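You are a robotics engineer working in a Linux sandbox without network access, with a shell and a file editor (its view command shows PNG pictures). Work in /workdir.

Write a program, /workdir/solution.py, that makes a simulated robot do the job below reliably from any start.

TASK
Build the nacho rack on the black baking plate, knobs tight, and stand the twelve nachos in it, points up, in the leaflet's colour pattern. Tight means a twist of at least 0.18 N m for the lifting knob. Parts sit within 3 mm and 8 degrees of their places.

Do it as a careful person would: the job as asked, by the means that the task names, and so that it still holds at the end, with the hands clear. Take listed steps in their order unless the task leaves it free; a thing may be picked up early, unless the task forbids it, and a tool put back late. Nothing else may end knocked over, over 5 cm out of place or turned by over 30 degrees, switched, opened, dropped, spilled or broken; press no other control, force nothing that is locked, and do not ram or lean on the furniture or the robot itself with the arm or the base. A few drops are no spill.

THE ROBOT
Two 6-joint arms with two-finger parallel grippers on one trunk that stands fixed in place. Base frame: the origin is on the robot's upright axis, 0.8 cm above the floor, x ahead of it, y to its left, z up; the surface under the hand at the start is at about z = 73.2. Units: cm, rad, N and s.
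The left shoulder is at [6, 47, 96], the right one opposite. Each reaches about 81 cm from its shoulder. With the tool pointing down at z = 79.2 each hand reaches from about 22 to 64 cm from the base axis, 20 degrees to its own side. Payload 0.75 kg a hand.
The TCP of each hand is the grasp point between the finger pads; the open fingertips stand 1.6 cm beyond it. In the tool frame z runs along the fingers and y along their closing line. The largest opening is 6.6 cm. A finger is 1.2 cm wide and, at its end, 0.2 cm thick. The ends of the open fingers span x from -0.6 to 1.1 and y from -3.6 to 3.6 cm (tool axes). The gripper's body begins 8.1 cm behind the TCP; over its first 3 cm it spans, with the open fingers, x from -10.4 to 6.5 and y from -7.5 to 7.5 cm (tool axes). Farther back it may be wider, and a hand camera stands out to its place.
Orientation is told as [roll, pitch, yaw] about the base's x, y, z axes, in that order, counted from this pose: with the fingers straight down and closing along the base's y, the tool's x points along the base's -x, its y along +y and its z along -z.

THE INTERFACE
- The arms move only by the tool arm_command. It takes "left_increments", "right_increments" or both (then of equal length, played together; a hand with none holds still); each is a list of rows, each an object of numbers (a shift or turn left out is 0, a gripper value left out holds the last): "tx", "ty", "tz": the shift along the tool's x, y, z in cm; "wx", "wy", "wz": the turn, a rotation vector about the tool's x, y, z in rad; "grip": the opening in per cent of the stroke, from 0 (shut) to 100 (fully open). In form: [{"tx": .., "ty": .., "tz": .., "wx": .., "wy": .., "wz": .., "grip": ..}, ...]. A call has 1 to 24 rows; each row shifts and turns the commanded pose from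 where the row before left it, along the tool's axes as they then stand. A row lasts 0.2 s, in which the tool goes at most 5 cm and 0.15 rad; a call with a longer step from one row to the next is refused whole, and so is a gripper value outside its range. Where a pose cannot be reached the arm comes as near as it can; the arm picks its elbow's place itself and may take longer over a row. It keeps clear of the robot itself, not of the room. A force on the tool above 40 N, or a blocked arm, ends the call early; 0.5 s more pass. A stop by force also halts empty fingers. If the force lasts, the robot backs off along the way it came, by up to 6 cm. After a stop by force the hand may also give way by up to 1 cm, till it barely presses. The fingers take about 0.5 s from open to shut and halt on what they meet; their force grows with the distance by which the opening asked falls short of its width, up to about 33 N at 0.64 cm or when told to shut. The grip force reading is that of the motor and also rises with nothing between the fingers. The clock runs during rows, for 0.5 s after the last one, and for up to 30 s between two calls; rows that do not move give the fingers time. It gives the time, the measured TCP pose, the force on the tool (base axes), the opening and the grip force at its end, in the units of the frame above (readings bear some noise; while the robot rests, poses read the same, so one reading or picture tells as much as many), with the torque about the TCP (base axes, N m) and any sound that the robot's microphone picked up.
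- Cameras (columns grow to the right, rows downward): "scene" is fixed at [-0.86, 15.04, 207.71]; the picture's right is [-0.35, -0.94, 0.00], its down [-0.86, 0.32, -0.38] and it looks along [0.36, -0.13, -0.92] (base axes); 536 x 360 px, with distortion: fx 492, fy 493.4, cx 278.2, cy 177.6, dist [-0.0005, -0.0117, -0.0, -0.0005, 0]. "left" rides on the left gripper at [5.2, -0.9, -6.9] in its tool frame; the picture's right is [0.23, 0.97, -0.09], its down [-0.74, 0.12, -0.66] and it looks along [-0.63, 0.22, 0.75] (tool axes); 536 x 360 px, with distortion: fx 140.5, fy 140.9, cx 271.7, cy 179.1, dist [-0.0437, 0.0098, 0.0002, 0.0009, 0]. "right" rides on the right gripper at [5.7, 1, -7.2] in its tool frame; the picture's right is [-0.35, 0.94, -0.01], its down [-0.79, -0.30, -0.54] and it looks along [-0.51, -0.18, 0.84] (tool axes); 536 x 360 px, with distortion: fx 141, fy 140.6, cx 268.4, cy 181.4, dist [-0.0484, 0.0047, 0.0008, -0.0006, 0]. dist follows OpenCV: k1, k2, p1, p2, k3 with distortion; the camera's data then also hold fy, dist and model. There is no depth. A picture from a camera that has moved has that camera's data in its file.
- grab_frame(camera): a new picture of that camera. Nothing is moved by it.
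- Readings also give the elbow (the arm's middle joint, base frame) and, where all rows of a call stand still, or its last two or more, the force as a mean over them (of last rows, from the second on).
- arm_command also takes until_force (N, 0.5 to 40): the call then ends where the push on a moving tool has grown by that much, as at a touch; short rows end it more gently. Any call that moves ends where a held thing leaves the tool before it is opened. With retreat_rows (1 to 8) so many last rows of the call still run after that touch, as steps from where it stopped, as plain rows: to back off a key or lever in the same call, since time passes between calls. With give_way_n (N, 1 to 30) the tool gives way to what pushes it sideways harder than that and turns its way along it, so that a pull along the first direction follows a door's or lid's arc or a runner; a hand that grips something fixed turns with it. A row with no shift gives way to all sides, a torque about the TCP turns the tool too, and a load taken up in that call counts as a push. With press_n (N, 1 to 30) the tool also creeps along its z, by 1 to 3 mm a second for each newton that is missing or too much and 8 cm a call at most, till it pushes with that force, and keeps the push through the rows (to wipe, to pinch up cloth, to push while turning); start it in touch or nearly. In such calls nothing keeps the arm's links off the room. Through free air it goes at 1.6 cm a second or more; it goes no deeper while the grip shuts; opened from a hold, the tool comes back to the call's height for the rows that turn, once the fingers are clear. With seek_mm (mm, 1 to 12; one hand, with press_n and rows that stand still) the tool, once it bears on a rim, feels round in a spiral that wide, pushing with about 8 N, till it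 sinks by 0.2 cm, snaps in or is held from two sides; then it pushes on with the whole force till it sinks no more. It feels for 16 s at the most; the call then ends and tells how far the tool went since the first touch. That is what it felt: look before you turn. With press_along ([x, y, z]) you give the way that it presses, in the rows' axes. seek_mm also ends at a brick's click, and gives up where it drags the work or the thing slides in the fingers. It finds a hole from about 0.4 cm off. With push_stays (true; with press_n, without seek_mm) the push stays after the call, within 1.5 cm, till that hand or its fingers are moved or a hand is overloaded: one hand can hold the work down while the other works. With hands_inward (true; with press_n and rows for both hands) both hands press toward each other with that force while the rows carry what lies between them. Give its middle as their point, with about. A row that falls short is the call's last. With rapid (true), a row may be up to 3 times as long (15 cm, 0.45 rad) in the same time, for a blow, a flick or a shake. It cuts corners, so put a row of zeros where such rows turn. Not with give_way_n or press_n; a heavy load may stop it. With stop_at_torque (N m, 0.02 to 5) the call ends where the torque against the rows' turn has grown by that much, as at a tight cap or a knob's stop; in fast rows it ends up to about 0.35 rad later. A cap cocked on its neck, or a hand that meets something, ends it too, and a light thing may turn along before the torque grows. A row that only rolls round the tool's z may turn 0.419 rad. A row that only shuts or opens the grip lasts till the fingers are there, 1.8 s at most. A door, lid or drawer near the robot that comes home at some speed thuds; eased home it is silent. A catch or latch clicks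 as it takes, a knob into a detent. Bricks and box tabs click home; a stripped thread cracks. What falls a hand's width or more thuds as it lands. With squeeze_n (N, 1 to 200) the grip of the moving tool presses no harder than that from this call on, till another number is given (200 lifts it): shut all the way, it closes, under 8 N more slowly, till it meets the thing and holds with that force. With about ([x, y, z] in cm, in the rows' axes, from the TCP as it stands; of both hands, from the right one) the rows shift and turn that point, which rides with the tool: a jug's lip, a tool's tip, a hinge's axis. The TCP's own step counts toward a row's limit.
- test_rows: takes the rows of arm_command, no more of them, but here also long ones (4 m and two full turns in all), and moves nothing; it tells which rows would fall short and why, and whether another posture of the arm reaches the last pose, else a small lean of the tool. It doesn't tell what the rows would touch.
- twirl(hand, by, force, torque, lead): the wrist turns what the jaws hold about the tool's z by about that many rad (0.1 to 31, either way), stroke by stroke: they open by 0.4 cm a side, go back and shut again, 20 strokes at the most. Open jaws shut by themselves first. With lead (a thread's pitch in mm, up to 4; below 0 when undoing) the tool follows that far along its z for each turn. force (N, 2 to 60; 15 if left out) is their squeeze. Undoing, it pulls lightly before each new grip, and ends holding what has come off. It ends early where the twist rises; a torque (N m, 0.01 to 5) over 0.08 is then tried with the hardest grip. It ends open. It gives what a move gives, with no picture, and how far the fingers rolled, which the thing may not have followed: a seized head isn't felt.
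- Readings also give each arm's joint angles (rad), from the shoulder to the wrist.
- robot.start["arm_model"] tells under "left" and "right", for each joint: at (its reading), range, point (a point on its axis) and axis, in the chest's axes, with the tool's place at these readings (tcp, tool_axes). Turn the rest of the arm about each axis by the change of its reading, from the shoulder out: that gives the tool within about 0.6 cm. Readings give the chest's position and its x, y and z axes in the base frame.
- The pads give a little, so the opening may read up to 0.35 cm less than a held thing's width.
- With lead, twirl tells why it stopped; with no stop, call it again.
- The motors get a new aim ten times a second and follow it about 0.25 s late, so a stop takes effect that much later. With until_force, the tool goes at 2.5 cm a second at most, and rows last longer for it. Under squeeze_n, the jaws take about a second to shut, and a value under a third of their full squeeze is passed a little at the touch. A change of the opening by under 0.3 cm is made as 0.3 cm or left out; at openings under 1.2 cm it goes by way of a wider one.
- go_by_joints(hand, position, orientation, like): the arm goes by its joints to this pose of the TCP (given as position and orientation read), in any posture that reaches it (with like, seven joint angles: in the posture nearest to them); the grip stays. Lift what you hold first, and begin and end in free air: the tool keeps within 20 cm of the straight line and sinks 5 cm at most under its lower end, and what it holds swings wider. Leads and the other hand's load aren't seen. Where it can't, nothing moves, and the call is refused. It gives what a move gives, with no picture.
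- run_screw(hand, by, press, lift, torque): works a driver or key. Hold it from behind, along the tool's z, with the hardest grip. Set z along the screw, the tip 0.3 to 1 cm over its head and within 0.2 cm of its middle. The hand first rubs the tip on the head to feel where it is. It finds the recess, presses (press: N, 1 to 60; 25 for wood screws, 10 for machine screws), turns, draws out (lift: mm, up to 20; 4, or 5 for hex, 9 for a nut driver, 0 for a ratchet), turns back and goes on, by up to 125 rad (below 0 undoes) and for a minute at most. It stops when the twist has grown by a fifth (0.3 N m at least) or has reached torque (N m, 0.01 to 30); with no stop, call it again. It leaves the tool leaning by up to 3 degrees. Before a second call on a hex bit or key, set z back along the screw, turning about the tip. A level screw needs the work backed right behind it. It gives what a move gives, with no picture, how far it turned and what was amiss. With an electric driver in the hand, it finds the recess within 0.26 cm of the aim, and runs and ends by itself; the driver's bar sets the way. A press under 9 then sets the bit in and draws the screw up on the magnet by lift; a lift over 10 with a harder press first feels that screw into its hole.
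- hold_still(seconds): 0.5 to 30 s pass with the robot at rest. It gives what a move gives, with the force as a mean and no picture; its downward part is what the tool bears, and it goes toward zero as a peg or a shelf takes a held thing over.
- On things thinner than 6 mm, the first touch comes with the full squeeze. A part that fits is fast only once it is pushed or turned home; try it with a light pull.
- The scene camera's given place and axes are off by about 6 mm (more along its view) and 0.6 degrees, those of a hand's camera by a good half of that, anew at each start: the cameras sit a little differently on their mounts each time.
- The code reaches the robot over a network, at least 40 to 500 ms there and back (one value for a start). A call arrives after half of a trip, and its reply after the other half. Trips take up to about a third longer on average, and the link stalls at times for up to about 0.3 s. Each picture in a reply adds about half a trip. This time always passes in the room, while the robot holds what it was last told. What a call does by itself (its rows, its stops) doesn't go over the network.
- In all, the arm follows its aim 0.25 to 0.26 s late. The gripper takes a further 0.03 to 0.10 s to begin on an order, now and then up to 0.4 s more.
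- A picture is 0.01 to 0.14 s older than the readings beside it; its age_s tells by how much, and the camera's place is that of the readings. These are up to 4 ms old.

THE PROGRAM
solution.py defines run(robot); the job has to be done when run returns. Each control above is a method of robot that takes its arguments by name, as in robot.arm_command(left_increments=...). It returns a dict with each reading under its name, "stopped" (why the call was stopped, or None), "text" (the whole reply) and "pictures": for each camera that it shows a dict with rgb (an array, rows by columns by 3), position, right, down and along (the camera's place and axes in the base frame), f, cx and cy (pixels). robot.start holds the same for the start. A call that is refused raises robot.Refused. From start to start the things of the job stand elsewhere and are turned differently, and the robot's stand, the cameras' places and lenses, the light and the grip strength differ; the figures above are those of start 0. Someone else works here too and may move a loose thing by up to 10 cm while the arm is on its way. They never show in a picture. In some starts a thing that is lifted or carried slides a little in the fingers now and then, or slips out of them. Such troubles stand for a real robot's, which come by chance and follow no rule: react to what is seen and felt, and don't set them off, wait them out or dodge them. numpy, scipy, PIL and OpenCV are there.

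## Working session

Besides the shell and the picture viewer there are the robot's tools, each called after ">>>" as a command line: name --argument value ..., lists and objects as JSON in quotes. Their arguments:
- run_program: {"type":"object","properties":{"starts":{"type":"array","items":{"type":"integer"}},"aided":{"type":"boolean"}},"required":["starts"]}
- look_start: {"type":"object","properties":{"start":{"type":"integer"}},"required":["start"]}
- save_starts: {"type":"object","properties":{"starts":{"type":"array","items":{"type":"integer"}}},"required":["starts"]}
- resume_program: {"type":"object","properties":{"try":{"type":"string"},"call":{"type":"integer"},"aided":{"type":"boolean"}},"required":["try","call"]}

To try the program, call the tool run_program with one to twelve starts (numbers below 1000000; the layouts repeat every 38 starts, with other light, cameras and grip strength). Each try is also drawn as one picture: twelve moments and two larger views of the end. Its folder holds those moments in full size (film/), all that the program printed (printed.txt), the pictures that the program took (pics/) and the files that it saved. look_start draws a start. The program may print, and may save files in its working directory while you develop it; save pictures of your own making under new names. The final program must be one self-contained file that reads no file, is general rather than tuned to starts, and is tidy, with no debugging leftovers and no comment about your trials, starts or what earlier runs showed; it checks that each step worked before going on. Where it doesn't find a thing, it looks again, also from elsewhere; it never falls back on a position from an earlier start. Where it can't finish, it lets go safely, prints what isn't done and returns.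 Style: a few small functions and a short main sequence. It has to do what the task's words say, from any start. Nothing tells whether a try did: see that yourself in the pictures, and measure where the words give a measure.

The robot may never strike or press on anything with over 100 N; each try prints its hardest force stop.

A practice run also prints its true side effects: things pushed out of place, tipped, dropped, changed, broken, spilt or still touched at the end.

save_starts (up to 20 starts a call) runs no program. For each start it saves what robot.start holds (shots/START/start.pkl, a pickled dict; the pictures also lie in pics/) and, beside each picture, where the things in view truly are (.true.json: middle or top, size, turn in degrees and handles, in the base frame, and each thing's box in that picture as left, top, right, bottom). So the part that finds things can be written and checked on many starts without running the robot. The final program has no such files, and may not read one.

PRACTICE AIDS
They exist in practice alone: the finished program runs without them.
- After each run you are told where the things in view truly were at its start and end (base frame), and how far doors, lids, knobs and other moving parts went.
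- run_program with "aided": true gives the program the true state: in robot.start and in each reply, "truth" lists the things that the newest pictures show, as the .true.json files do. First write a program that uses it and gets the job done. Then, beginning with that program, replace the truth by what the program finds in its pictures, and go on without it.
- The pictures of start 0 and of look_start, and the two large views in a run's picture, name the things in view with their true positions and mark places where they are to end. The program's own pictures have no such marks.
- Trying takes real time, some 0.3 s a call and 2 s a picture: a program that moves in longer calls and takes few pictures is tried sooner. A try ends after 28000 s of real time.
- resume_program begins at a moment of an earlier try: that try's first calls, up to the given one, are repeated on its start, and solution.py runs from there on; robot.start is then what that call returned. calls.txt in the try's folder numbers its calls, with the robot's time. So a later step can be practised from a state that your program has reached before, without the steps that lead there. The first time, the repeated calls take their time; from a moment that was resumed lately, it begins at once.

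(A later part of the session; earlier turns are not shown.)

```bash
cd /workdir && cat src/j_skills.py
```

```text
# ---------------------------------------------------------------- carrying things

# Upward forces, friction included, at which the hand counts as touching and as pressing.
LIGHT, FIRM = 5, 8
# The twist to be read, in N m: well over what is asked, and nearer to it each time that the pads slip first.
TIGHT = 0.33, 0.29, 0.25, 0.21, 0.18


def hop(arm, goal):
    """Takes the tool to a pose, high enough for the hand and its load to pass over everything."""
    start, points, load = arm.tool.pose, hand_points(arm.width), arm.load
    if load:
        points = np.vstack([points, apply(inv(start), load.points)])
    heights = cv2.dilate(relief(arm.world), np.ones((11, 11))) + 2
    way = [start] + arm.line(arm.angles(start), arm.angles(goal), 2)
    low = max(pose[2, 3] - clearance(heights, apply(pose, points)) for pose in way)
    rise = [shift(z=low - start[2, 3]) @ start] if low > start[2, 3] + 0.3 else []
    arm.move(*rise, shift(z=max(low - goal[2, 3], 2)) @ goal, goal)


def offset(pose, goal):
    """How far a frame is up a goal's z axis, and the step that would put it squarely on that axis."""
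    above = (inv(goal) @ pose)[2, 3]
    return above, step_of(inv(pose) @ goal @ shift(z=above))


def close_in(arm, pose, goal, lever, tolerance, watched):
    """Brings a frame that rides with the tool down onto a goal in ever shorter steps; both are given by functions.

    Tells how far above and how far off to the side it ended, with a turn counted at the given lever.
    """
    for count in range(18):
        if count in (0, 2):
            check_present(arm, *watched)
        above, error = offset(pose(), goal())
        off = np.hypot(error[0], abs(error[1]) + lever * abs(error[5]))
        trace("close", above, off, error, arm.force)
        if above < (0.12 if off < tolerance else -0.08):
            break
        before = arm.angles(arm.reading)
        sink(arm, pose(), 0.7 * error, np.clip(above - 1.3, np.clip(0.6 * above, 0.03, 0.4), 0.7 if off > 0.4 else 1.5), lever)
        if arm.force @ goal()[:3, 2] > FIRM:
            return offset(pose(), goal())[0], off
        arm.anchor(before)
    return above, off


def sink(arm, pose, step, drop, lever):
    arm.nudge(pose, step - np.r_[0, 0, drop, 0, 0, 0], np.array([50, 50, 33, 80, 80 + 5 * lever, 50 * lever]))


def check_present(arm, *things):
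    """Looks, and objects if one of the things is plainly not where it was."""
    things = [thing for thing in things if thing.shape in COLOURS]
    view = arm.world.look(arm, *things)
    for thing in things:
        match = view.matches.get(thing)
        trace("  see", thing.shape.name, match and (match.count, match.share, match.quality, match.doubt))
        enough = 0.3 if thing.shape not in NACHOS else 0.15 * (thing.parent is arm.world.table)
        if match and match.count and match.share > 0.25 and match.quality < enough:
            raise Trouble(f"the {thing.shape.name} is not where it was")


def grips(arm, thing, grasp):
    width = thickness(thing, grasp)
    return max(0.05, width - 0.45) < arm.width < width + 0.5


def check_grip(arm, thing):
    if not grips(arm, thing, inv(thing.local)):
        raise Trouble(f"the {thing.shape.name} is not in the {arm.name} hand")


def reach_for(arm, thing, grasp):
    """Brings the tool to a pose on a thing: from as nearly above as its closing line allows, or head on to the other hand."""
    up = (0, 0, -1) if thing.held else (thing.pose @ grasp)[2, :3]
    lead = turn(y=np.arctan2(up[0], up[2]))

    def over(*heights):
        return [thing.pose @ grasp @ lead @ shift(z=height) @ inv(lead) for height in heights]

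    arm.move(*over(12, HOVER)) if thing.held else hop(arm, *over(HOVER))
    for _ in range(3):
        if close_in(arm, lambda: arm.tool.pose @ lead, lambda: thing.pose @ grasp @ lead, 2, 0.2, [thing, thing.parent])[0] < 0.6:
            return
        arm.move(*over(HOVER + 1.5, HOVER), pace=1.0)
    raise Trouble(f"the {arm.name} hand does not get down to the {thing.shape.name}")


def touch_down(arm):
    """Lowers the fingertips by a few millimetres more, or till they touch."""
    for _ in range(4):
        if arm.force[2] < LIGHT:
            sink(arm, arm.tool.pose, np.zeros(6), -0.16, 2)
            trace("touch", arm.tool.pose[2, 3] - arm.world.level, arm.force)


def take(arm, thing, grasp):
    arm.grip(opening(thing, grasp))
    reach_for(arm, thing, grasp)
    if by_edges(thing, grasp):
        touch_down(arm)
    arm.grip(0, squeeze_n=7 if by_edges(thing, grasp) else 200)
    slip = step_of(inv(arm.tool.pose) @ thing.pose @ grasp) * (1, 0, 1, 0, 1, 0)
    trace("grip", arm.width, slip)
    if thing.held and not grips(arm, thing, grasp):
        raise Trouble(f"the {arm.name} hand has missed the {thing.shape.name}")
    thing.put(arm.tool, frame(slip) @ inv(grasp), IN_HAND)
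    check_grip(arm, thing)


def lower(arm, thing, place, lever):
    """Goes on down till the thing is home or bears on something, and tells whether it has gone in."""
    for _ in range(16):
        above, error = offset(place.foot(thing), place.pose)
        entered = above < place.depth * thing.size - 0.45
        trace("lower", above, error, arm.force)
        if above < 0.08 or arm.force[2] > (FIRM if entered else LIGHT):
            break
        sink(arm, place.foot(thing), 0.7 * error, min(above + 0.05, 0.5 if entered else 0.3), lever)
    return -0.35 < above < (0.75 if thing.shape is KNOB else 0.35) and abs(error[1]) < 0.5


def feel_in(arm):
    """Rubs the held thing round on the rim of its place till it sinks in."""
    down = (-arm.tool.pose[2, :3]).tolist()
    reply = arm.send([{}] * 3, press_n=6, seek_mm=4, press_along=down)
    arm.command = arm.reading
    trace("seek", reply["stopped"], arm.force)


def set_down(arm, thing, place):
    """Lowers the held thing onto a place, and lifts it for a new try where it does not go in."""
    lever = 0.5 if thing.shape is KNOB else max(2, thing.shape.radius - 1)
    watched = [thing, place.parent] if place.depth else []
    entry = shift(z=place.depth * thing.size + 0.2)

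    def over(*heights):
        return [place.pose @ entry @ shift(z=height) @ place.way_round @ inv(thing.local) for height in heights]

    hop(arm, *over(2))
    for _ in range(4):
        check_grip(arm, thing)
        _, off = close_in(arm, lambda: place.foot(thing), lambda: place.pose @ entry, lever, 0.08 if place.depth else 1, watched)
        if not suits(inv(thing.local), thing.shape, place):
            raise Trouble(f"the {thing.shape.name} has shifted in the hand")
        if off < 0.2 or not place.depth:
            if lower(arm, thing, place, lever) or not place.depth:
                return
            feel_in(arm)
            check_present(arm, *watched)
            if lower(arm, thing, place, lever):
                return
        arm.move(*over(3, 1.6), pace=1.0)
    raise Trouble(f"the {thing.shape.name} does not go into its place")


def twist(arm, plate):
    """Twists a seated knob bit by bit with the hardest grip, unless the plate turns along. Tells the twist that it bears."""
    arm.grip(0, squeeze_n=200)
    start, twists = plate.pose, collections.deque([0] * 4, 4)
    for _ in range(12):
        if np.mean(twists) < TIGHT[0] and abs(yaw_of(inv(start) @ plate.pose)) < 0.1:
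            arm.roll(0.12, 0.045, rests=2)
            twists.append(arm.moment[2])
            trace("twist", "%.3f" % arm.rolled, arm.moment, arm.force, arm.width)
            if twists[-1] > 0.2:
                arm.world.look(arm, plate)
    return np.mean(twists)


def tighten(arm, knob, place):
    """Runs the held knob down its stud stroke by stroke, with a grip that slips before the thread can strip."""
    height, wanted = norm(knob.local[:3, 3]), iter(TIGHT)
    for stroke in range(18):
        arm.grip(0, squeeze_n=16)
        stopped = arm.roll(2.6 - arm.rolled, 0.4, ahead=0.08, stop_at_torque=0.1)
        trace("stroke", bool(stopped), arm.rolled, arm.moment, arm.force, arm.width, step_of(inv(place.pose) @ arm.tool.pose)[:3])
        check_grip(arm, knob)
        seated = stopped and knob.pose[2, 3] < place.pose[2, 3] + 0.3
        if seated and arm.rolled < 1.4 and twist(arm, place.parent) >= next(wanted, TIGHT[-1]):
            return
        if stopped or not stroke:
            arm.ease()
        arm.grip(3.8)
        knob.put(place.parent, shift(z=0.2) @ place.seat, spread(0.02, 0.3, 0.3, 0))
        place.parent.loosen(PLAY_LYING / 50)
        arm.roll(-2.85 - arm.rolled, 0.41)
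        check_present(arm, knob, place.parent)
        error = apply(knob.pose, (0, 0, height)) - arm.tool.pose[:3, 3]
        trace("knob", step_of(inv(place.pose) @ knob.pose), error)
        if norm(error) > 0.15:
            arm.world.drive({arm: [shift(*error) @ arm.command]})
    raise Trouble("a knob does not get tight")


def let_go(arm, thing, place):
    arm.ease()
    arm.grip(opening(thing, inv(thing.local)))
    if place.depth:
        thing.put(place.parent, place.seat, IN_SLOT if thing.shape in NACHOS else spread(0.03, 0.03, 0.1, 0.2))
        place.parent.loosen(PLAY_LYING / 50)
    else:
        lay_on_table(thing, place.foot(thing), 0.12, place.way_round)
    thing.fitted = thing.shape in NACHOS and place.depth > 0
    arm.move(shift(z=HOVER) @ arm.tool.pose, pace=1.0)
    check_present(arm, thing, thing.parent)
    trace("left", place.miss(thing), step_of(inv(place.pose) @ thing.pose))
    if place.depth and place.miss(thing) < 0.25:
        thing.fit(place.parent, place.seat)


def lay_on_table(thing, foot, doubt, way_round=np.eye(4)):
    """Notes that a thing lies on the table under an upright frame, within a share of its usual play."""
    thing.put(thing.world.table, shift(*foot[:2, 3]) @ turn(z=yaw_of(foot)) @ way_round, np.zeros(6))
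    thing.loosen(doubt * thing.world.play(thing))


def make_way(world, *working):
    for arm in world.arms:
        if arm not in working and norm(arm.tool.pose[:3, 3] - rest_pose(world, arm)[:3, 3]) > 5:
            hop(arm, rest_pose(world, arm))


def pass_over(giver, thing):
    """Hands a thing to the other hand, which takes it by its top."""
    _, pose, grasp = meeting(giver, thing, inv(thing.local))
    if pose is None:
        raise Trouble(f"the {thing.shape.name} cannot be handed over")
    width = opening(thing, inv(thing.local))
    hop(giver, pose @ inv(thing.local))
    check_present(giver, thing)
    take(giver.other, thing, grasp)
    giver.grip(width)
    giver.move(giver.tool.pose @ shift(z=-4), pace=1.0)
    check_present(giver, thing)
    giver.move(giver.tool.pose @ shift(z=-8))
    make_way(giver.world, giver.other)


def show(arm):
    """Holds a nacho up for the other hand's camera, which sees its face, and tells whether that has found it."""
    world, nacho = arm.world, arm.load
    make_way(world, arm)
    hop(arm, downward(36, 8 * arm.side, world.level + 15))
    arm.other.grip(6.6)
    hop(arm.other, downward(36, -6 * arm.side, world.level + 17, 90 * arm.side, 45))
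    nacho.loosen(world.play(nacho))
    match = world.look(arm.other, nacho).matches[nacho]
    trace("shown", match.quality, match.share, match.step[:6])
    make_way(world, arm)
    return match.sound


def carry(world, way):
    _, thing, arm, grasp, place = way
    trace("CARRY", thing.shape.name, thing.pose[:3, 3], "to", place and place.pose[:3, 3], arm.name, way[0], grasp[:3, 3], grasp[:3, 2])
    make_way(world, arm)
    if not thing.held:
        take(arm, thing, grasp)
    on_stud = thing.shape is KNOB and place and place.depth
    if not (on_stud and place.miss(thing) < 1):
        if arm.tool.pose[2, 3] < world.level + 10:
            arm.move(shift(z=HOVER) @ arm.tool.pose, pace=1.0)
        if not place:
            return pass_over(arm, thing)
        set_down(arm, thing, place)
    if on_stud:
        tighten(arm, thing, place)
    let_go(arm, thing, place)


def back_off(world):
    """Frees the hands of whatever they do not carry, and draws them clear of the work and of each other."""
    for arm in sorted(world.arms, key=lambda arm: bool(arm.load)):
        load = arm.load
        if load and not grips(arm, load, inv(load.local)):
            load.lose()
        elif load and load.shape is KNOB and world.plate.distance(load.pose[:3, 3]) < 0.1:
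            load.put(world.plate, inv(world.plate.pose) @ load.pose, np.zeros(6))
        if not arm.load:
            arm.grip(arm.width + 1.2 * arm.squeezing)
        if arm.tool.pose[2, 3] < world.level + 12:
            arm.move(shift(z=6) @ arm.tool.pose, pace=1.0)
        elif norm((arm.tool.pose - arm.other.tool.pose)[:3, 3]) < 15:
            arm.move(arm.tool.pose @ shift(z=-9), pace=1.0)


def clear_hands(world):
    """Lays down what the hands carry, except for a nacho whose place in the fingers can be made out."""
    for arm in world.arms:
        if arm.load and not (arm.load.shape in NACHOS and arm.width < 1 and show(arm)):
            lay_aside(world, arm.load)
    make_way(world)
    for arm in world.arms:
        if not arm.load:
            arm.grip(6.6)


def lay_aside(world, thing, kept_free=np.False_):
    way = way_aside(world, thing, kept_free)
    if way.cost < np.inf:
        carry(world, way)
```

```bash
cd /workdir && cat src/c_vision.py src/g_find.py
```

```text
# ---------------------------------------------------------------- pictures

def camera_pose(picture):
    pose = shift(*picture["position"])
    u, _, v = np.linalg.svd(np.stack([picture["right"], picture["down"], picture["along"]], 1))
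    pose[:3, :3] = u @ v
    return pose


class View:
    """A picture of a hand's camera, with the stance of its arm and the matches made in it."""

    def __init__(self, arm, picture):
        self.arm, self.picture, self.matches = arm, picture, {}
        self.rgb = cv2.GaussianBlur(np.float32(picture["rgb"]), (0, 0), 0.6)
        self.size = np.array(self.rgb.shape[1::-1])
        self.pose = camera_pose(picture)
        self.stance = self.pose @ inv(arm.mount), arm.width

    def enter(self):
        """Puts the arm as it stood for this picture."""
        self.arm.stand(*self.stance)
        self.pose = self.arm.camera.pose

    def project(self, points):
        """Pixels of points in the camera's frame; those outside the lens' field go far off."""
        lens = self.picture
        k1, k2, p1, p2, k3 = lens["dist"]
        depth = np.maximum(points[..., 2], 1e-3)
        x, y = points[..., 0] / depth, points[..., 1] / depth
        r = x * x + y * y
        gain = 1 + r * (k1 + r * (k2 + r * k3))
        u = lens["f"] * (x * gain + 2 * p1 * x * y + p2 * (r + 2 * x * x)) + lens["cx"]
        v = lens["fy"] * (y * gain + p1 * (r + 2 * y * y) + 2 * p2 * x * y) + lens["cy"]
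        sound = (r < 6) & (1 + r * (3 * k1 + r * (5 * k2 + 7 * r * k3)) > 0.3)
        return np.where(sound[..., None], np.stack([u, v], -1), -1000.0)

    def pixels(self, points):
        return self.project(apply(inv(self.pose), points))

    def cover(self, nodes, above=0):
        """A mask of the pixels that the nodes' bodies cover, as far as they are above a height."""
        mask = np.zeros(self.size[::-1], np.uint8)
        for node in nodes:
            for skin in node.shape.skins:
                points = apply(node.pose, skin * node.size)
                pixels = self.pixels(points[points[:, 2] > above])
                pixels = np.int32(pixels[pixels[:, 0] > -1000] + 0.5)
                if len(pixels):
                    cv2.fillConvexPoly(mask, cv2.convexHull(pixels), 1)
        return cv2.dilate(mask, np.ones((3, 3)))

    def shows(self, pixels, cover):
        u, v = np.moveaxis(np.int32(pixels + 0.5).clip(0, self.size - 1), -1, 0)
        return self.within(pixels) & (cover[v, u] == 0)

    def within(self, pixels, border=3):
        return ((pixels >= border) & (pixels < self.size - 1 - border)).all(-1)

    def sample(self, pixels):
        colours = cv2.remap(self.rgb, np.float32(pixels), None, cv2.INTER_LINEAR, borderMode=cv2.BORDER_REPLICATE)
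        return colours * self.arm.gain

    def hues(self, pixels):
        red, green, blue = np.moveaxis(np.log(self.sample(pixels) + 0.03), -1, 0)
        return red - green, blue - green, np.maximum(np.maximum(red, green), blue)


def likeness(hues, colour, lenience=1):
    return 1 / (1 + sum(((value - mean) / (width * lenience)) ** 2 for value, mean, width in zip(hues, *colour)) ** 3)


def crossed(planes, eye, points):
    """Which of the lines from the eye to the points pass through a convex body."""
    start = planes[:, :3] @ eye + planes[:, 3]
    rate = (points - eye) @ planes[:, :3].T
    at = -start / np.where(abs(rate) < 1e-9, 1e-9, rate)
    enter = np.where(rate <= -1e-9, at, 0).max(1)
    leave = np.where(rate > -1e-9, at, 1).min(1)
    return np.maximum(enter, 0) < np.minimum(leave, 1)


class Match:
    """Fits a shape's edges to a view, near a pose and within that pose's covariance.

    The result is a step in the shape's own axes, followed by a change of scale.
    """
    ACROSS = np.arange(-3.5, 3.6, 0.5)
    STIFF = np.diag((1, 1, 1, 1e6, 1e6, 1e6, 1e6))

    def __init__(self, view, node, covariance, hidden):
        self.view, self.edges, self.start, self.scale, self.hidden = view, node.edges, node.pose, node.size, hidden
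        self.step, self.bloom, self.quality, self.count, self.doubt = np.zeros(7), 0.0, 0.0, 0, 0.0
        self.covariance, self.shape, self.lenience = covariance + 1e-10 * np.eye(7), node.shape, 2.1 if node.held else 1.5
        self.prior = inv(self.covariance)
        if self.choose_edges():
            self.search(1.0)
            self.search(0.25)
        for width in (1.2, 0.7, 0.45):
            if (width < 1 or self.choose_edges()) and self.count:
                self.refine(width)

    @property
    def pose(self):
        return self.start @ frame(self.step[:6])

    @property
    def sound(self):
        """The wider the search was, the more it takes to trust its result."""
        quality, share = (np.interp(self.doubt, (1, 8), bounds) for bounds in ((0.45, 0.75), (0.1, 0.4)))
        return self.quality > quality and (self.share > share or self.count > 60)

    def evidence(self, covariance):
        """The log likelihood of the edges found, had the pose this covariance."""
        widened = np.eye(7) + self.information @ covariance
        return (self.pull @ covariance @ np.linalg.solve(widened, self.pull) - np.linalg.slogdet(widened)[1]) / 2

    def choose_edges(self):
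        rows = self.edges
        sight = (inv(self.pose) @ self.view.pose)[:3, 3] - rows[:, :3] * self.scale
        unlit = is_rim(rows) & (rows[:, 12] > 0.5) & (rows[:, 6:9] @ self.start[2, :3] < 0.7)
        self.rows = rows[((sight * rows[:, 6:9]).sum(1) > 0) & ((sight * rows[:, 9:12]).sum(1) < 0) & ~unlit]
        pixels, _, _, room = self.lay_out()
        inside = self.view.within(pixels)
        self.rows = self.rows[inside & (room > 1.2)]
        self.rows = self.rows[~self.hidden(apply(self.pose, self.rows[:, :3] * self.scale))]
        self.share = len(self.rows) / max(1, (~inside | (room > 1.2)).sum())
        self.count = len(self.rows) if len(self.rows) >= 8 else 0
        return self.count

    def lay_out(self):
        """The edges' pixels, their outward normals, how a step moves them and their room in pixels."""
        rows, size, project = self.rows, self.scale + self.step[6], self.view.project
        seen = inv(self.view.pose) @ self.pose
        points = apply(seen, rows[:, :3] * size)
        pixels = project(points)
        rate = (project(points[:, None] + 1e-3 * seen[:3, :3].T) - pixels[:, None]) * 1e3
        along = np.einsum("nij,ni->nj", rate, np.cross(rows[:, 6:9], rows[:, 3:6]))
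        normal = along[:, ::-1] * (-1, 1) / (norm(along, axis=1)[:, None] + 1e-9)
        slope = np.einsum("nij,nj->ni", rate, normal)
        moves = np.c_[slope, np.cross(rows[:, :3] * size, slope), (rows[:, :3] * slope).sum(1)]
        room = rows[:, 12] * np.where(is_rim(rows), abs((slope * rows[:, 3:6]).sum(1)), norm(slope, axis=1))
        return pixels, normal, moves, room

    def drops(self, pixels, normal, across):
        """How much the shape's colour falls off at distances across each edge."""
        line = pixels[:, None] + across[:, None] * normal[:, None]
        side = (normal[:, ::-1] * (-1, 1))[:, None]
        colours, tints = sum(self.view.sample(line + k * side) for k in (-1, 0, 1)) / 3, self.rows[:, None, 13:]
        level = (colours * tints).sum(2)
        if self.shape not in NACHOS:
            return -np.gradient(level, across, axis=1)
        unlike = norm(colours - (0.3 + 0.7 * level[..., None] / (tints[0] ** 2).sum()) * tints, axis=2)
        inside = likeness(self.view.hues(line - 1.2 * normal[:, None]), COLOURS[self.shape], self.lenience)
        woodier = colours @ (0.7, -1.6, 1.25) * (self.shape is YELLOW)
        return inside * np.maximum(1.6 * np.gradient(unlike, across, axis=1), np.gradient(woodier, across, axis=1))

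    def search(self, share):
        """Looks through a wide uncertainty with ever narrower clouds of trial steps."""
        pixels, normal, moves, _ = self.lay_out()
        cloud = self.covariance * share ** 2
        doubt = np.percentile(np.sqrt(((moves @ cloud) * moves).sum(1)), 90)
        self.doubt = max(self.doubt, doubt)
        if doubt < 0.8:
            return
        span = int(min(3 * doubt + 4, 70))
        score = np.tanh(self.drops(pixels, normal, np.arange(-span, span + 1.0)) / 0.1).clip(0) ** 2
        chance, mean, weight = np.random.default_rng(0), np.zeros(7), self.worth(moves)
        starts = np.arange(len(score)) * score.shape[1]
        for blur in np.geomspace(max(doubt / 4, 1.0), 0.8, 4 if doubt < 3 else 9):
            soft = cv2.GaussianBlur(score, (2 * int(3 * blur) + 1, 1), blur).ravel() * np.sqrt(blur)
            steps = mean + chance.standard_normal((500, 7)) @ np.linalg.cholesky(cloud).T
            at = np.int32(steps @ moves.T + span + 0.5).clip(0, 2 * span)
            whole = steps + self.step
            worth = 60 * soft[starts + at] @ weight - 0.5 * ((whole @ self.prior) * whole).sum(1)
            best = steps[np.argsort(-worth)[:40]]
            mean, cloud = best[:10].mean(0), 0.8 * np.cov(best.T) + 0.2 * cloud
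        self.step += mean

    def worth(self, moves):
        """Weights that favour the few edges which alone fix a direction, such as a rail's ends."""
        leverage = ((moves @ inv(moves.T @ moves + self.STIFF)) * moves).sum(1) ** 0.6
        return leverage / leverage.sum()

    def refine(self, width):
        pixels, normal, moves, _ = self.lay_out()
        drop = self.drops(pixels, normal, self.ACROSS)
        before, here, after = drop[:, :-2], drop[:, 1:-1], drop[:, 2:]
        peaks = here * (here >= before) * (here > after) * np.exp(-0.5 * (self.ACROSS[1:-1] / (2.5 * width)) ** 2)
        at = np.arange(len(drop)), peaks.argmax(1)
        bend = np.maximum(2 * here[at] - before[at] - after[at], 1e-6)
        offset = self.ACROSS[1:-1][at[1]] + 0.25 * (after[at] - before[at]) / bend
        clear = ((here[at] * (peaks[at] > 0) - 0.025) / 0.035).clip(0, 1)
        aim = offset + moves @ self.step
        for _ in range(3):
            weight = clear / (1 + ((aim - moves @ self.step - self.bloom) / width) ** 2) ** 2
            weight = weight / (0.3 ** 2 * (1 + weight.sum() / 40))
            common = weight / (weight.sum() + 1 / 0.25 ** 2)
            lever = (moves - common @ moves).T * weight
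            self.information, self.pull = lever @ moves, lever @ aim
            self.step = np.linalg.solve(self.information + self.prior, self.pull)
            self.bloom = np.clip(common @ (aim - moves @ self.step), -0.5, 0.7)
        self.fits = clear * (abs(aim - moves @ self.step - self.bloom) < 0.8)
        self.quality = self.fits @ self.worth(moves)


# ---------------------------------------------------------------- finding things

CELL = 0.3
CELLS = np.stack(np.meshgrid(np.arange(12, 90, CELL), np.arange(-54, 63, CELL), [0], indexing="ij"), -1)[:, :, 0]


def balance(world, views):
    """Sets each camera's gains so that the table has its usual green."""
    for arm in world.arms:
        colours = []
        for view in (view for view in views if view.arm is arm):
            view.enter()
            pixels = view.pixels(grid(range(30, 62), range(-36, 46), [world.level]))
            colours.append(view.sample(pixels[None])[0, view.shows(pixels, view.cover(arm.fingers))])
        colours = np.vstack(colours) / arm.gain + 1
        colours = colours[colours[:, 1] > 30]
        green = colours[:, 1] / colours[:, 0] + 0.3 * np.minimum(colours[:, 1] / colours[:, 2], 1.4)
        low, high = np.percentile(green, (60, 92))
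        arm.gain = np.float32((0.78, 1.0, 0.8) / np.median(colours[(green >= low) & (green <= high)], axis=0))


def top_map(world, views, colour, height):
    """How like a colour the cells at a height over the table look, as a mean over the views that show them."""
    points, total, weights = apply(world.table.pose @ shift(z=height), CELLS), 0, 0.03
    for view in views:
        view.enter()
        pixels, sight = view.pixels(points), view.pose[:3, 3] - points
        shown = view.shows(pixels, view.cover(view.arm.fingers + world.things, points[0, 0, 2] - 0.2))
        weight = shown * (sight[..., 2] * 25 / (sight ** 2).sum(-1)) ** 2
        total, weights = total + weight * likeness(view.hues(pixels), colour), weights + weight
    return np.float32(total / weights)


def candidates(world, cells, height, shape, rest):
    """Poses on the table, best first, at which a map of some height is high within a shape and low around it."""
    reach = int(norm(apply(rest, shape.corners)[:, :2], axis=1).max() * world.scale / CELL) + 6
    patch = grid(*[np.arange(-reach, reach + 1) * CELL / world.scale] * 2, [height]).reshape(2 * reach + 1, -1, 3)
    yaws, scores = np.arange(-90, 90.01, 200 if shape is KNOB else 35 / shape.radius) * DEG, []
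    for yaw in yaws:
        outside = shape.distance(apply(inv(turn(z=yaw) @ rest), patch))
        inner, outer = outside < 0.1, abs(outside - 0.9) < 0.45
        scores.append(cv2.filter2D(cells, -1, inner / inner.sum() - outer / outer.sum()))
    best, yaws = np.max(scores, 0) * (0.65 * world.surface + 0.35 * world.open), yaws[np.argmax(scores, 0)]
    while best.max() > 0.12:
        cell = np.unravel_index(best.argmax(), best.shape)
        pose = shift(*CELLS[cell]) @ turn(z=yaws[cell]) @ rest
        yield pose
        best[(shape.distance(apply(inv(pose), CELLS)) < 1) & (norm(CELLS - CELLS[cell], axis=-1) < 4)] = 0


def map_table(world, views):
    """Notes the table's outline, and its open part. Whatever is neither bare table nor a known thing counts as a steep hill."""
    bare = top_map(world, views, TABLE_COLOUR, 0) > 0.3
    for thing in world.things:
        bare |= thing.distance(apply(world.table.pose, CELLS + (0, 0, 0.5))) < 1.5
    bare = cv2.morphologyEx(np.uint8(bare), cv2.MORPH_OPEN, np.ones((7, 7)))
    hull = cv2.convexHull(cv2.findNonZero(bare)) if bare.any() else np.zeros((1, 2), np.int32)
    bare = cv2.morphologyEx(bare, cv2.MORPH_CLOSE, np.ones((5, 5)))
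    world.surface = cv2.fillConvexPoly(np.zeros_like(bare), hull, 1)
    unknown = (1 - bare) & (world.surface | (CELLS[..., 0] > 55) & (CELLS[..., 1] > -30))
    world.hills = (cv2.distanceTransform(unknown, cv2.DIST_L2, 3) * CELL * 2).clip(0, 30)
    world.open = world.surface & (cv2.distanceTransform(np.uint8(world.hills < 8), cv2.DIST_L2, 3) * CELL > 5.4)
    world.hills[CELLS[..., 0] < 19] = 0
    world.hills[CELLS[..., 0] < 16] = PLATFORM[1] - world.level


def evidence(world, views, thing, enough):
    """Matches a thing in all views, and tells by how much more than a given share of its edges they bear it out."""
    views = sorted(views, key=lambda view: norm(view.pose[:3, 3] - thing.middle))
    for view in views:
        view.matches.pop(thing, None)
    for view in views * 2:
        world.see(view, [thing])
    matches = [view.matches[thing] for view in views if thing in view.matches]
    weights = np.array([match.count * match.share for match in matches]) * any(match.sound for match in matches)
    trace("  confirm", thing.shape.name, thing.middle, thing.pose[2, :3], weights @ [match.quality for match in matches] / (weights.sum() + 3), weights.sum())
    return weights @ [match.quality - enough for match in matches] - 3 * enough


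def confirm(world, views, thing, enough=None):
    """Gives a thing up as lost unless the views bear it out."""
    saved = world.save()
    if evidence(world, views, thing, enough or ENOUGH[thing.shape]) < 0:
        world.restore(saved)
        thing.lose()


def find(world, views, shape, rest=np.eye(4), colour=None):
    """Looks for the lost things of a shape among those that stand upright on the table."""
    if not world.lost(shape):
        return
    height, wide = min(shape.bodies[0][:, 2].max(), 2.3), 0.25 + shape.radius / 25
    cells = top_map(world, views, colour or COLOURS[shape], height * world.scale) ** 0.7
    poses = (pose for pose in candidates(world, cells, height, shape, rest)
             if all(other.distance(apply(world.table.pose @ pose, shape.middle)) > 0.1 for other in world.things))
    for pose in itertools.islice(poses, 24):
        for thing in world.lost(shape)[:1]:
            thing.put(world.table, pose, spread(wide, 0, 0, 2 + 25 / shape.radius))
            confirm(world, views, thing)


def face_hues(world, views, nacho):
    """The colour of a nacho's face against that of its board, as a weighted median over the views."""
    rows = [np.zeros((4, 1)) + [[0], [0], [0], [0.02]]]
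    for view in views:
        view.enter()
        sight = apply(inv(nacho.pose), view.pose[:3, 3])
        points = apply(nacho.pose, np.array([(-0.7, 0, 1.8), (0.7, 0, 1.8), (0, 0, 2), (0, 0, 2.4)]) * nacho.size)
        wood = apply(nacho.parent.pose, grid([0], (-4, -2, 0, 2, 4), [1.5]) * nacho.size)
        wood = wood[view.within(view.pixels(wood)) & ~world.screen(view, nacho.parent)(wood)]
        if len(wood):
            shown = view.within(view.pixels(points)) & ~world.screen(view, nacho)(points, 1.2)
            hues = np.squeeze(view.hues(view.pixels(points)[None])) - np.median(view.hues(view.pixels(wood)[None]), axis=2)
            rows.append(np.vstack([hues, shown * (25 * sight[1] / (sight @ sight)) ** 2]))
    *hues, weights = np.hstack(rows)
    return [np.sort(hue)[np.searchsorted(np.cumsum(weights[np.argsort(hue)]), weights.sum() / 2)] for hue in hues]


def find_slotted_nachos(world, views, board):
    """Shares the lost nachos out among a board's slots by their colours; slots may stay empty."""
    lost = world.lost(*NACHOS)
    probes = [Node(world, board, scaled(slot, board.size), np.zeros(6), RED) for slot in BOARD_SLOTS]
    world.nodes += probes
    hues = [face_hues(world, views, probe) for probe in probes]
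    del world.nodes[-len(probes):]
    means, widths = zip(*[SLOT_COLOURS[nacho.shape] for nacho in lost], *[SLOT_COLOURS[None]] * len(probes))
    for slot, k in zip(*linear_sum_assignment(norm((np.array(hues)[:, None] - means) / widths, axis=2))):
        trace("  slot", np.array(hues[slot]), k < len(lost) and lost[k].shape.name)
        if k < len(lost):
            lost[k].fit(board, probes[slot].local)
```

```bash
cd /workdir && cat src/h_survey.py exp/x_main.py exp/mock.py exp/at.py exp/tt.sh
```

```text
# ---------------------------------------------------------------- the survey

# Where the left hand looks from: x, y, height over the table, yaw and pitch. The right hand mirrors it.
LOOKOUTS = ((34, 38, 19, -60, 0), (54, 36, 20, -85, 10), (58, 36, 22, 0, 30), (52, 22, 21, -10, 25), (47, 9, 21, -60, 20),
            (40, 10, 20, -10, 15), (27, 6, 20, -70, 0), (28, 14, 20, 0, -5), (28, 22, 20, 70, 0), (31, 38, 20, 10, 0))
MORE_LOOKOUTS = ((44, 45, 16, -30, 10), (50, 30, 16, -130, 0), (44, 16, 16, -120, 10), (32, 6, 16, -130, 15),
                 (28, 22, 16, -90, 0), (32, 38, 16, -140, 10))


def rest_pose(world, arm):
    return downward(34, 36 * arm.side, world.level + 22, -60 * arm.side)


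def look_round(world, lookouts):
    views = []
    for arm in world.arms:
        for x, y, height, yaw, pitch in lookouts:
            arm.move(downward(x, y * arm.side, world.level + height, yaw * arm.side, pitch))
            views.append(world.shoot(arm))
        arm.move(rest_pose(world, arm))
    return views


def recheck(world, views):
    """Gives up as lost whatever is no longer where it was. Nachos in the rack are always looked for anew."""
    for thing in world.things:
        if thing.shape in NACHOS and (thing.parent is world.plate or not thing.found):
            thing.lose()
        elif thing.found and not (thing.fitted or thing.held):
            thing.loosen(world.play(thing) / 4)
            confirm(world, views, thing)


def find_racked_nachos(world, views):
    """Tries the lost nachos in the slots that are meant for their colour."""
    for shape, place in nacho_places(world):
        if world.lost(shape) and not place.sitter(*NACHOS):
            nacho = world.lost(shape)[0]
            nacho.put(world.plate, place.seat, IN_SLOT)
            confirm(world, views, nacho)
            trace("  racked", nacho.found and step_of(inv(place.pose) @ nacho.pose))
            settle(world, nacho)


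def settle(world, nacho):
    """Notes it if a nacho stands in a slot."""
    for place in free_slots(world):
        if nacho.found and nacho.shape in NACHOS and place.miss(nacho) < 0.7:
            nacho.fit(place.parent, place.seat)


def find_all(world, views):
    balance(world, views)
    recheck(world, views)
    map_table(world, views)
    boards = world.lost(BOARD)
    find(world, views, PLATE, rest=turn(z=-90 * DEG), colour=world.plate.parts and RACK_COLOUR)
    find(world, views, BOARD)
    map_table(world, views)
    for shape in (RAIL, BAR, KNOB):
        find(world, views, shape)
    if world.plate.found and world.plate.parts:
        find_racked_nachos(world, views)
    for board in boards:
        if board.found:
            find_slotted_nachos(world, views, board)
    for view in views:
        world.see(view)
    map_table(world, views)
    world.refresh()
    trace("FOUND", [len(world.all(shape)) for shape in COUNTS], world.scale)


def survey(world):
    """Looks over the whole table, then closely at what may be a missing part, and once more from elsewhere if need be."""
    views = []
    for lookouts in (LOOKOUTS, MORE_LOOKOUTS):
        if not views or world.lost(*COUNTS):
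            views += look_round(world, lookouts)
            find_all(world, views)
            for shapes in KINDRED:
                if world.lost(*shapes) and not world.lost(PLATE, BOARD):
                    find_strays(world, views, shapes)


# ---------------------------------------------------------------- parts that lie anyhow

VOXEL = 0.25
KINDRED = (RAIL, BAR), (KNOB, RED), (GREEN,), (YELLOW,)  # Shapes of much the same colour.


def stray_picture(world, view, shapes):
    """How like some kindred shapes each pixel looks, leaving out the known ones. Yellow is a little greener than wood."""
    hues = view.hues(np.dstack(np.meshgrid(*map(np.arange, view.size))))
    like, greenness = np.max([likeness(hues, COLOURS[shape], 1.15) for shape in shapes], 0), -hues[0] - hues[1]
    for wood in (view.cover([board]) > 0 for board in world.all(BOARD) if YELLOW in shapes):
        greener = greenness - np.median(np.append(greenness[wood & (hues[2] > -0.6)], 0.3))
        like[wood] = (likeness(hues, COLOURS[YELLOW], 1.7) * (abs(greener - 0.27) < 0.15))[wood]
    return np.float32(like * (cv2.dilate(view.cover(world.all(*shapes)), None) == 0))


def stray_likeness(world, views, shapes, points):
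    """How like some kindred shapes points look, as a mean over the views that show them against the open table."""
    total, weights = 0, 0.05
    for view in views:
        view.enter()
        pixels, sight = np.float32(view.pixels(points)), view.pose[:3, 3] - points
        ground = points - sight * (points[..., 2:] - world.level) / sight[..., 2:].clip(1)
        weight = view.shows(pixels, view.cover(view.arm.fingers)) * world.open[cells_of(ground)] * (25 / norm(sight, axis=-1)) ** 4
        total += weight * cv2.remap(stray_picture(world, view, shapes), pixels, None, cv2.INTER_LINEAR)
        weights += weight
    world.refresh()
    return total / weights


def stray_spots(world, views, shapes):
    """Points over the open table, best first, where a colour shows that no known thing accounts for."""
    layers = np.array([apply(world.table.pose @ shift(z=height), CELLS) for height in (0.4, 1.6, 3, 5)])
    scores = np.array([cv2.GaussianBlur(stray_likeness(world, views, shapes, layer), (0, 0), 1.5) for layer in layers])
    while world.lost(*shapes) and scores.max() > 0.12:
        spot = layers[np.unravel_index(scores.argmax(), scores.shape)]
        trace("SPOT", shapes[-1].name, spot, scores.max())
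        yield spot
        scores[norm((layers - spot)[..., :2], axis=-1) < shapes[-1].radius + 1] = 0
        for thing in world.all(*shapes):
            scores[thing.distance(layers) < 1.5] = 0


def lookout(world, eye, spot, heights):
    """The cost, the arm and the pose of its tool that are best for a look at a spot from a point."""
    choices = [(np.inf, None, None)]
    for arm, yaw, pitch in itertools.product(world.arms, range(0, 360, 30), (-15, 0, 20, 40)):
        camera = downward(0, 0, 0, yaw, pitch) @ arm.mount
        camera[:3, 3] = eye
        pose, facing = camera @ inv(arm.mount), camera[:3, 2] @ (spot - eye) / norm(spot - eye)
        if facing > 0.72 and not arm.load:
            choices.append((strain(arm, pose, heights, 6.6) + abs(pitch) / 40 - facing - arm.side * spot[1] / 5, arm, pose))
    return min(choices, key=cost_of)


def look_closely(world, spot):
    heights, views = relief(world) + 2, []
    eyes = [apply(side, (8, 0, max(spot[2] + 13, world.level + 17))) + spot * (1, 1, 0) for side in turns(2, 5)]
    lookouts = [lookout(world, eye, spot, heights) for eye in eyes]
    for arm in world.arms:
        for pose in sorted((pose for _, chosen, pose in lookouts if chosen is arm), key=lambda pose: arm.angles(pose)[5]):
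            hop(arm, pose)
            views.append(world.look(arm))
        make_way(world)
    return views


def fit_stray(thing, face, spot, volume):
    """The pose near one of a thing's faces at which it best fills a volume of likeness round a spot."""
    chance, corners = np.random.default_rng(0), thing.shape.corners
    points = chance.uniform(corners.min(0) - 1, corners.max(0) + 1, (6000, 3))
    outside, lying = thing.shape.distance(points), scaled(face, 0) @ shift(*-thing.shape.middle * thing.size)
    inner, halo = (apply(lying, points[chosen][:120] * thing.size) for chosen in (outside < 0, abs(outside - 0.7) < 0.3))
    stride = np.r_[1, 1, 1, np.minimum(1 / thing.shape.radius, (1, 0.3)), 0.3]
    trials = chance.standard_normal((3000, 6)) * stride
    trials[:, 3] = chance.uniform(-90, 90, len(trials)) * DEG
    trials[:, :3] -= Rotation.from_euler("ZYX", trials[:, 3:]).apply(chance.choice(inner, len(trials)))

    def filled(points):
        at = Rotation.from_euler("ZYX", trials[:, 3:]).as_matrix() @ points.T + trials[:, :3, None]
        index = np.int32(at.swapaxes(1, 2) / VOXEL + np.divide(volume.shape, 2)).clip(0, np.subtract(volume.shape, 1))
        return volume[tuple(index.T)].mean(0)

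    for width in np.geomspace(0.7, 0.06, 14):
        best = trials[np.argsort(0.4 * filled(halo) - filled(inner) + 0.1 * (trials[:, 4:] ** 2).sum(1))[:20]]
        trials = np.vstack([best, np.repeat(best, 25, 0) + chance.standard_normal((500, 6)) * stride * width])
    return shift(*spot + best[0, :3]) @ turn(*Rotation.from_euler("ZYX", best[0, 3:]).as_rotvec()) @ lying


def stray_poses(world, views, shapes, spot):
    """For a lost thing of each shape and for each of its faces, the likeliest pose on the table near a spot."""
    reach = 1.6 * max(shape.radius for shape in shapes) + 1.5
    across, up = (np.arange(-count, count + 1) * VOXEL for count in (int(reach / VOXEL), 18))
    points = spot + np.stack(np.meshgrid(across, across, up, indexing="ij"), -1)
    volume = stray_likeness(world, views, shapes, points.reshape(len(across), -1, 3)).reshape(points.shape[:3]) ** 2
    floor = cv2.erode(relief(world, world.all(RAIL, BAR, KNOB, *NACHOS)), np.ones((7, 7)))
    volume[points[..., 2] < floor[cells_of(points)] - 0.15] = -0.3
    return [(thing, inv(world.table.pose) @ fit_stray(thing, face, spot, volume))
            for shape in shapes for thing in world.lost(shape)[:1] for face in shape.faces]


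def level_out(thing):
    """Takes a thing that is nearly level to be quite so."""
    axis = thing.local[:3, abs(thing.local[2, :3]).argmax()]
    middle, corners = apply(thing.local, thing.shape.middle * thing.size), thing.shape.corners
    level = shift(*middle) @ turn(*np.cross(axis, (0, 0, np.sign(axis[2])))) @ shift(*-middle) @ thing.local
    if norm(apply(level, corners) - apply(thing.local, corners), axis=1).max() < 0.25:
        thing.put(thing.parent, level, spread(0.15, 0.15, 0, 5 / thing.shape.radius))


def place_stray(world, views, shapes, spot):
    """Finds out which lost thing lies near a spot, if any, and how."""
    views, trials = sorted(views, key=lambda view: norm(view.pose[:3, 3] - spot))[:8], []
    for thing, pose in stray_poses(world, views, shapes, spot):
        saved, doubt = world.save(), np.r_[0.3, 0.3, 0.3, 0.15, [0.4 / thing.shape.radius] * 2]
        thing.put(world.table, pose, doubt)
        trials.append((evidence(world, views, thing, 0.55), thing, thing.local, doubt / 2))
        world.restore(saved)
        thing.lose()
    _, thing, pose, doubt = max(trials, key=cost_of)
    thing.put(world.table, pose, doubt)
    level_out(thing)
    confirm(world, views, thing, 0.4 if thing.shape in NACHOS else 0.6)
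    settle(world, thing)
    trace("STRAY", thing.shape.name, thing.found and (thing.middle, thing.pose[2, :3]))


def find_strays(world, views, shapes):
    """Looks closely at the spots where lost things may lie, and adds to the views."""
    for spot in itertools.islice(stray_spots(world, views, shapes), len(world.lost(*shapes)) + 2):
        views += look_closely(world, spot)
        for shape in (shape for shape in shapes if shape not in NACHOS):
            find(world, views, shape)
        if world.lost(*shapes) and all(thing.distance(spot) > 1 for thing in world.all(*shapes)):
            place_stray(world, views, shapes, spot)
        world.refresh()
    map_table(world, views)
    world.refresh()


import pickle, time, traceback, zlib, sys
np.set_printoptions(precision=2,suppress=True,linewidth=200)
CAP=2600
class Cap(Exception): pass
def export(W):
    N=W.nodes
    return dict(scale=W.scale,cov=np.float64(W.covariance),maps=(getattr(W,'surface',None),W.hills),arms=[{k:getattr(a,k) for k in('mount','gain','command','reading','width')} for a in W.arms],homes={N.index(b):h for b,h in getattr(W,'homes',{}).items()},
      nodes=[(n.shape and n.shape.name,N.index(n.parent) if n.parent else None,n.local,n.span,n.fitted) for n in N])
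STATES={}; _shoot=World.shoot
def shoot(W,arm):
    if isinstance(W.robot,Spy): STATES[len(W.robot.log)+1]=(sys._getframe(1+(sys._getframe(2).f_code.co_name=='look_closely')).f_code.co_name,zlib.compress(pickle.dumps(export(W)),1))
    return _shoot(W,arm)
World.shoot=shoot
class Spy:
    def __init__(s,r): s.r=r; s.start=r.start; s.Refused=r.Refused; s.log=[]; s.t=0; s.calls=0
    def __getattr__(s,name):
        def f(**kw):
            if s.t>CAP: raise Cap
            out=getattr(s.r,name)(**kw); s.t=out.get('time_s',s.t); rec=dict(out)
            if rec.get('pictures'): rec['pictures']={k:dict(p,rgb=cv2.imencode('.png',p['rgb'])[1]) for k,p in rec['pictures'].items()}
            s.log.append((name,kw,rec))
            odd=[l for l in out.get('text','').split('\n') if 'sound' in l.lower() or 'out of reach' in l]
            if out.get('stopped') or odd: trace('!!',out.get('stopped'),odd)
            return out
        return f
LINES=[]; SPY=[None]
def fmt(a):
    if isinstance(a,(float,np.floating)): return '%.2f'%a
    if isinstance(a,(tuple,list)): return '('+' '.join(map(fmt,a))+')'
    if isinstance(a,np.ndarray) and a.shape==(6,): a=a*[1,1,1,1/DEG,1/DEG,1/DEG]
    if isinstance(a,np.ndarray): return '['+' '.join('%.2f'%x for x in a.ravel())+']'
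    return str(a)
def trace(*a):
    s=SPY[0]; LINES.append('%d t%.0f '%((len(s.log),s.t) if s else (0,0))+' '.join(map(fmt,a)))
job=run
def run(robot):
    robot=SPY[0]=Spy(robot); t0=time.process_time()
    try: job(robot)
    except Exception as e: trace(traceback.format_exc()); print('EXC',repr(e)[:200])
    finally:
        print('calls',len(robot.log),'t %.0f cpu %.0f'%(robot.t,time.process_time()-t0))
        open('trace.txt','w').write('\n'.join(LINES)+'\n'); pickle.dump(dict(start=dict(robot.start),log=robot.log),open('log.pkl','wb')); pickle.dump(STATES,open('states.pkl','wb'))
# ideal kinematic robot (with backlash) for exercising the motion code offline; pictures are blank
import sys; sys.path[:0]=['/workdir/exp']; ARGS=sys.argv[1:]; sys.argv=sys.argv[:1]
exec(open('/workdir/exp/dry.py').read().split('OUT=[]')[0])
from scipy.spatial.transform import Rotation as Ro
from scipy.spatial import cKDTree
class Mock:
    class Refused(Exception): pass
    def __init__(s,W):
        s.W=W; s.start=W.robot.start; s.cmd={a:a.reading for a in W.arms}; s.q={a:a.angles(a.reading) for a in W.arms}; s.w={a:6.6 for a in W.arms}; s.t=0; s.notes=set()
    def grab_frame(s,camera):
        a=s.W.arms[camera=='right']; P=a.pose_of(s.q[a])@a.mount; p=s.start['pictures'][camera]; s.t+=.5
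        return dict(pictures={camera:dict(p,rgb=p['rgb']*0,position=P[:3,3],right=P[:3,0],down=P[:3,1],along=P[:3,2])})
    def note(s,*a):
        k=(a[0],sys._getframe(5).f_code.co_name,sys._getframe(6).f_code.co_name)
        if k not in s.notes: s.notes.add(k); print('   NOTE',k[1:],*a)
    def arm_command(s,**kw):
        r=dict(stopped=None); n=max(len(kw.get(a.name+'_increments',[])) for a in s.W.arms); s.t+=.9+.2*n; assert 0<n<=24
        for k in range(n):
            for a in s.W.arms:
                for row in kw.get(a.name+'_increments',[])[k:k+1]:
                    st=np.array([row.get(x,0) for x in('tx','ty','tz','wx','wy','wz')],float)
                    if np.linalg.norm(st[:3])>5 or np.linalg.norm(st[3:])>(.419 if 'wx' not in row else .15): raise s.Refused('long row %s'%st)
                    s.cmd[a]=s.cmd[a]@S.frame(st); q=a.angles(s.cmd[a])
                    if abs(q-s.q[a]).max()>.6 or abs(q[3::2]).max()>3.05 or q[4]>2.19 or q[4]<.15: s.note('joint',a.name,s.q[a],q)
                    q=q+S.SAG; s.q[a]=np.clip(s.q[a],q-S.BACKLASH,q+S.BACKLASH)
                    if 'grip' in row:
                        line=S.apply(a.tool.pose,S.grid((0,.15,.3,.7),np.arange(-3.3,3.3,.03),(.3,.9,1.05,1.2,1.35,1.5)))
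                        w=[np.ptp((S.apply(np.linalg.inv(a.tool.pose),line[m]))[:,1]) for t in s.W.things for m in [t.distance(line)<0] if m.any()]
                        s.w[a]=max([row['grip']*.066]+[min(x,1.8 if 1.9<x<2.2 else 9) for x in w])
            P=[a.pose_of(s.q[a]) for a in s.W.arms]
            if np.linalg.norm((P[0]-P[1])[:3,3])<30:
                H=[S.apply(p,S.hand_points(round(s.w[a],1))) for p,a in zip(P,s.W.arms)]; d=cKDTree(H[0]).query(H[1],distance_upper_bound=1)[0].min()
                if d<.4: s.note('hands',d,P[0][:3,3],P[1][:3,3])
        for a in s.W.arms:
            P=a.pose_of(s.q[a]); h=a.name
            r.update({h+'_position':P[:3,3],h+'_orientation':Ro.from_matrix(P[:3,:3]*(-1,1,-1)).as_euler('xyz'),h+'_ft_force':[0,0,0],h+'_moment':[0,0,.4],h+'_width':s.w[a],h+'_gripper_force':0})
        if 'stop_at_torque' in kw: r['stopped']='torque'
        return r
def mock(n):
    W=load(n); W.robot=Mock(W); return W
S.check_present=lambda *a:None
if __name__=='__main__':
    for n in map(int,ARGS):
        W=mock(n); t0=time.time(); ok=S.attempt(W,S.back_off,S.clear_hands,S.build,S.tidy,S.back_off,S.clear_hands); print(n,ok,'sim %.0f cpu %.0f'%(W.robot.t,time.time()-t0),flush=True)
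# helpers: world of the current sol.py at a stored state of a run
import sys; sys.path[:0]=['/workdir/exp','/workdir']
import pickle,zlib,functools,numpy as np,cv2
import replay as R; from rp import dec
S=R.S; exec(open('/workdir/exp/x_state.py').read(),S.__dict__); ST0=pickle.load(open('/workdir/shots/0/start.pkl','rb'))
@functools.lru_cache(1)
def data(run): return pickle.load(open(f'/workdir/runs/{run}/log.pkl','rb'))['log'],pickle.load(open(f'/workdir/runs/{run}/states.pkl','rb'))
def state(run,i): return pickle.loads(zlib.decompress(data(run)[1][i][1]))
def world(run,i): return S.restore(S.World(R.R0(ST0)),state(run,i))
def view(W,run,i):
    n,kw,r=data(run)[0][i-1]; arm=W.arms[kw['camera']=='right']; return S.View(arm,dec(r)['pictures'][arm.name])
def surveys(run):
    L,T=data(run); out=[]
    for i in sorted(T):
        if T[i][0]=='look_round':
            if out and i-out[-1][-1]<=3 and len(out[-1])<(28 if run<"023" else 32): out[-1].append(i)
            else: out.append([i])
    return out
def survey_views(run,idx,W=None):
    W=W or world(run,idx[0]); L=data(run)[0]; V=[]
    for i in idx:
        r=next(r for n,k,r in L[i-1::-1] if n!='grab_frame')
        for a in W.arms: a.read(r)
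        V.append(view(W,run,i))
    return W,V
#!/bin/bash
# tt.sh RUN lo hi [grep -v pattern]
awk -v a=$2 -v b=$3 '$1>=a && $1<=b' /workdir/runs/$1/trace.txt | grep -v "${4:-confirm\|  slot\|racked}" | sed 's/; the commanded pose.*//' | cut -c1-170
```

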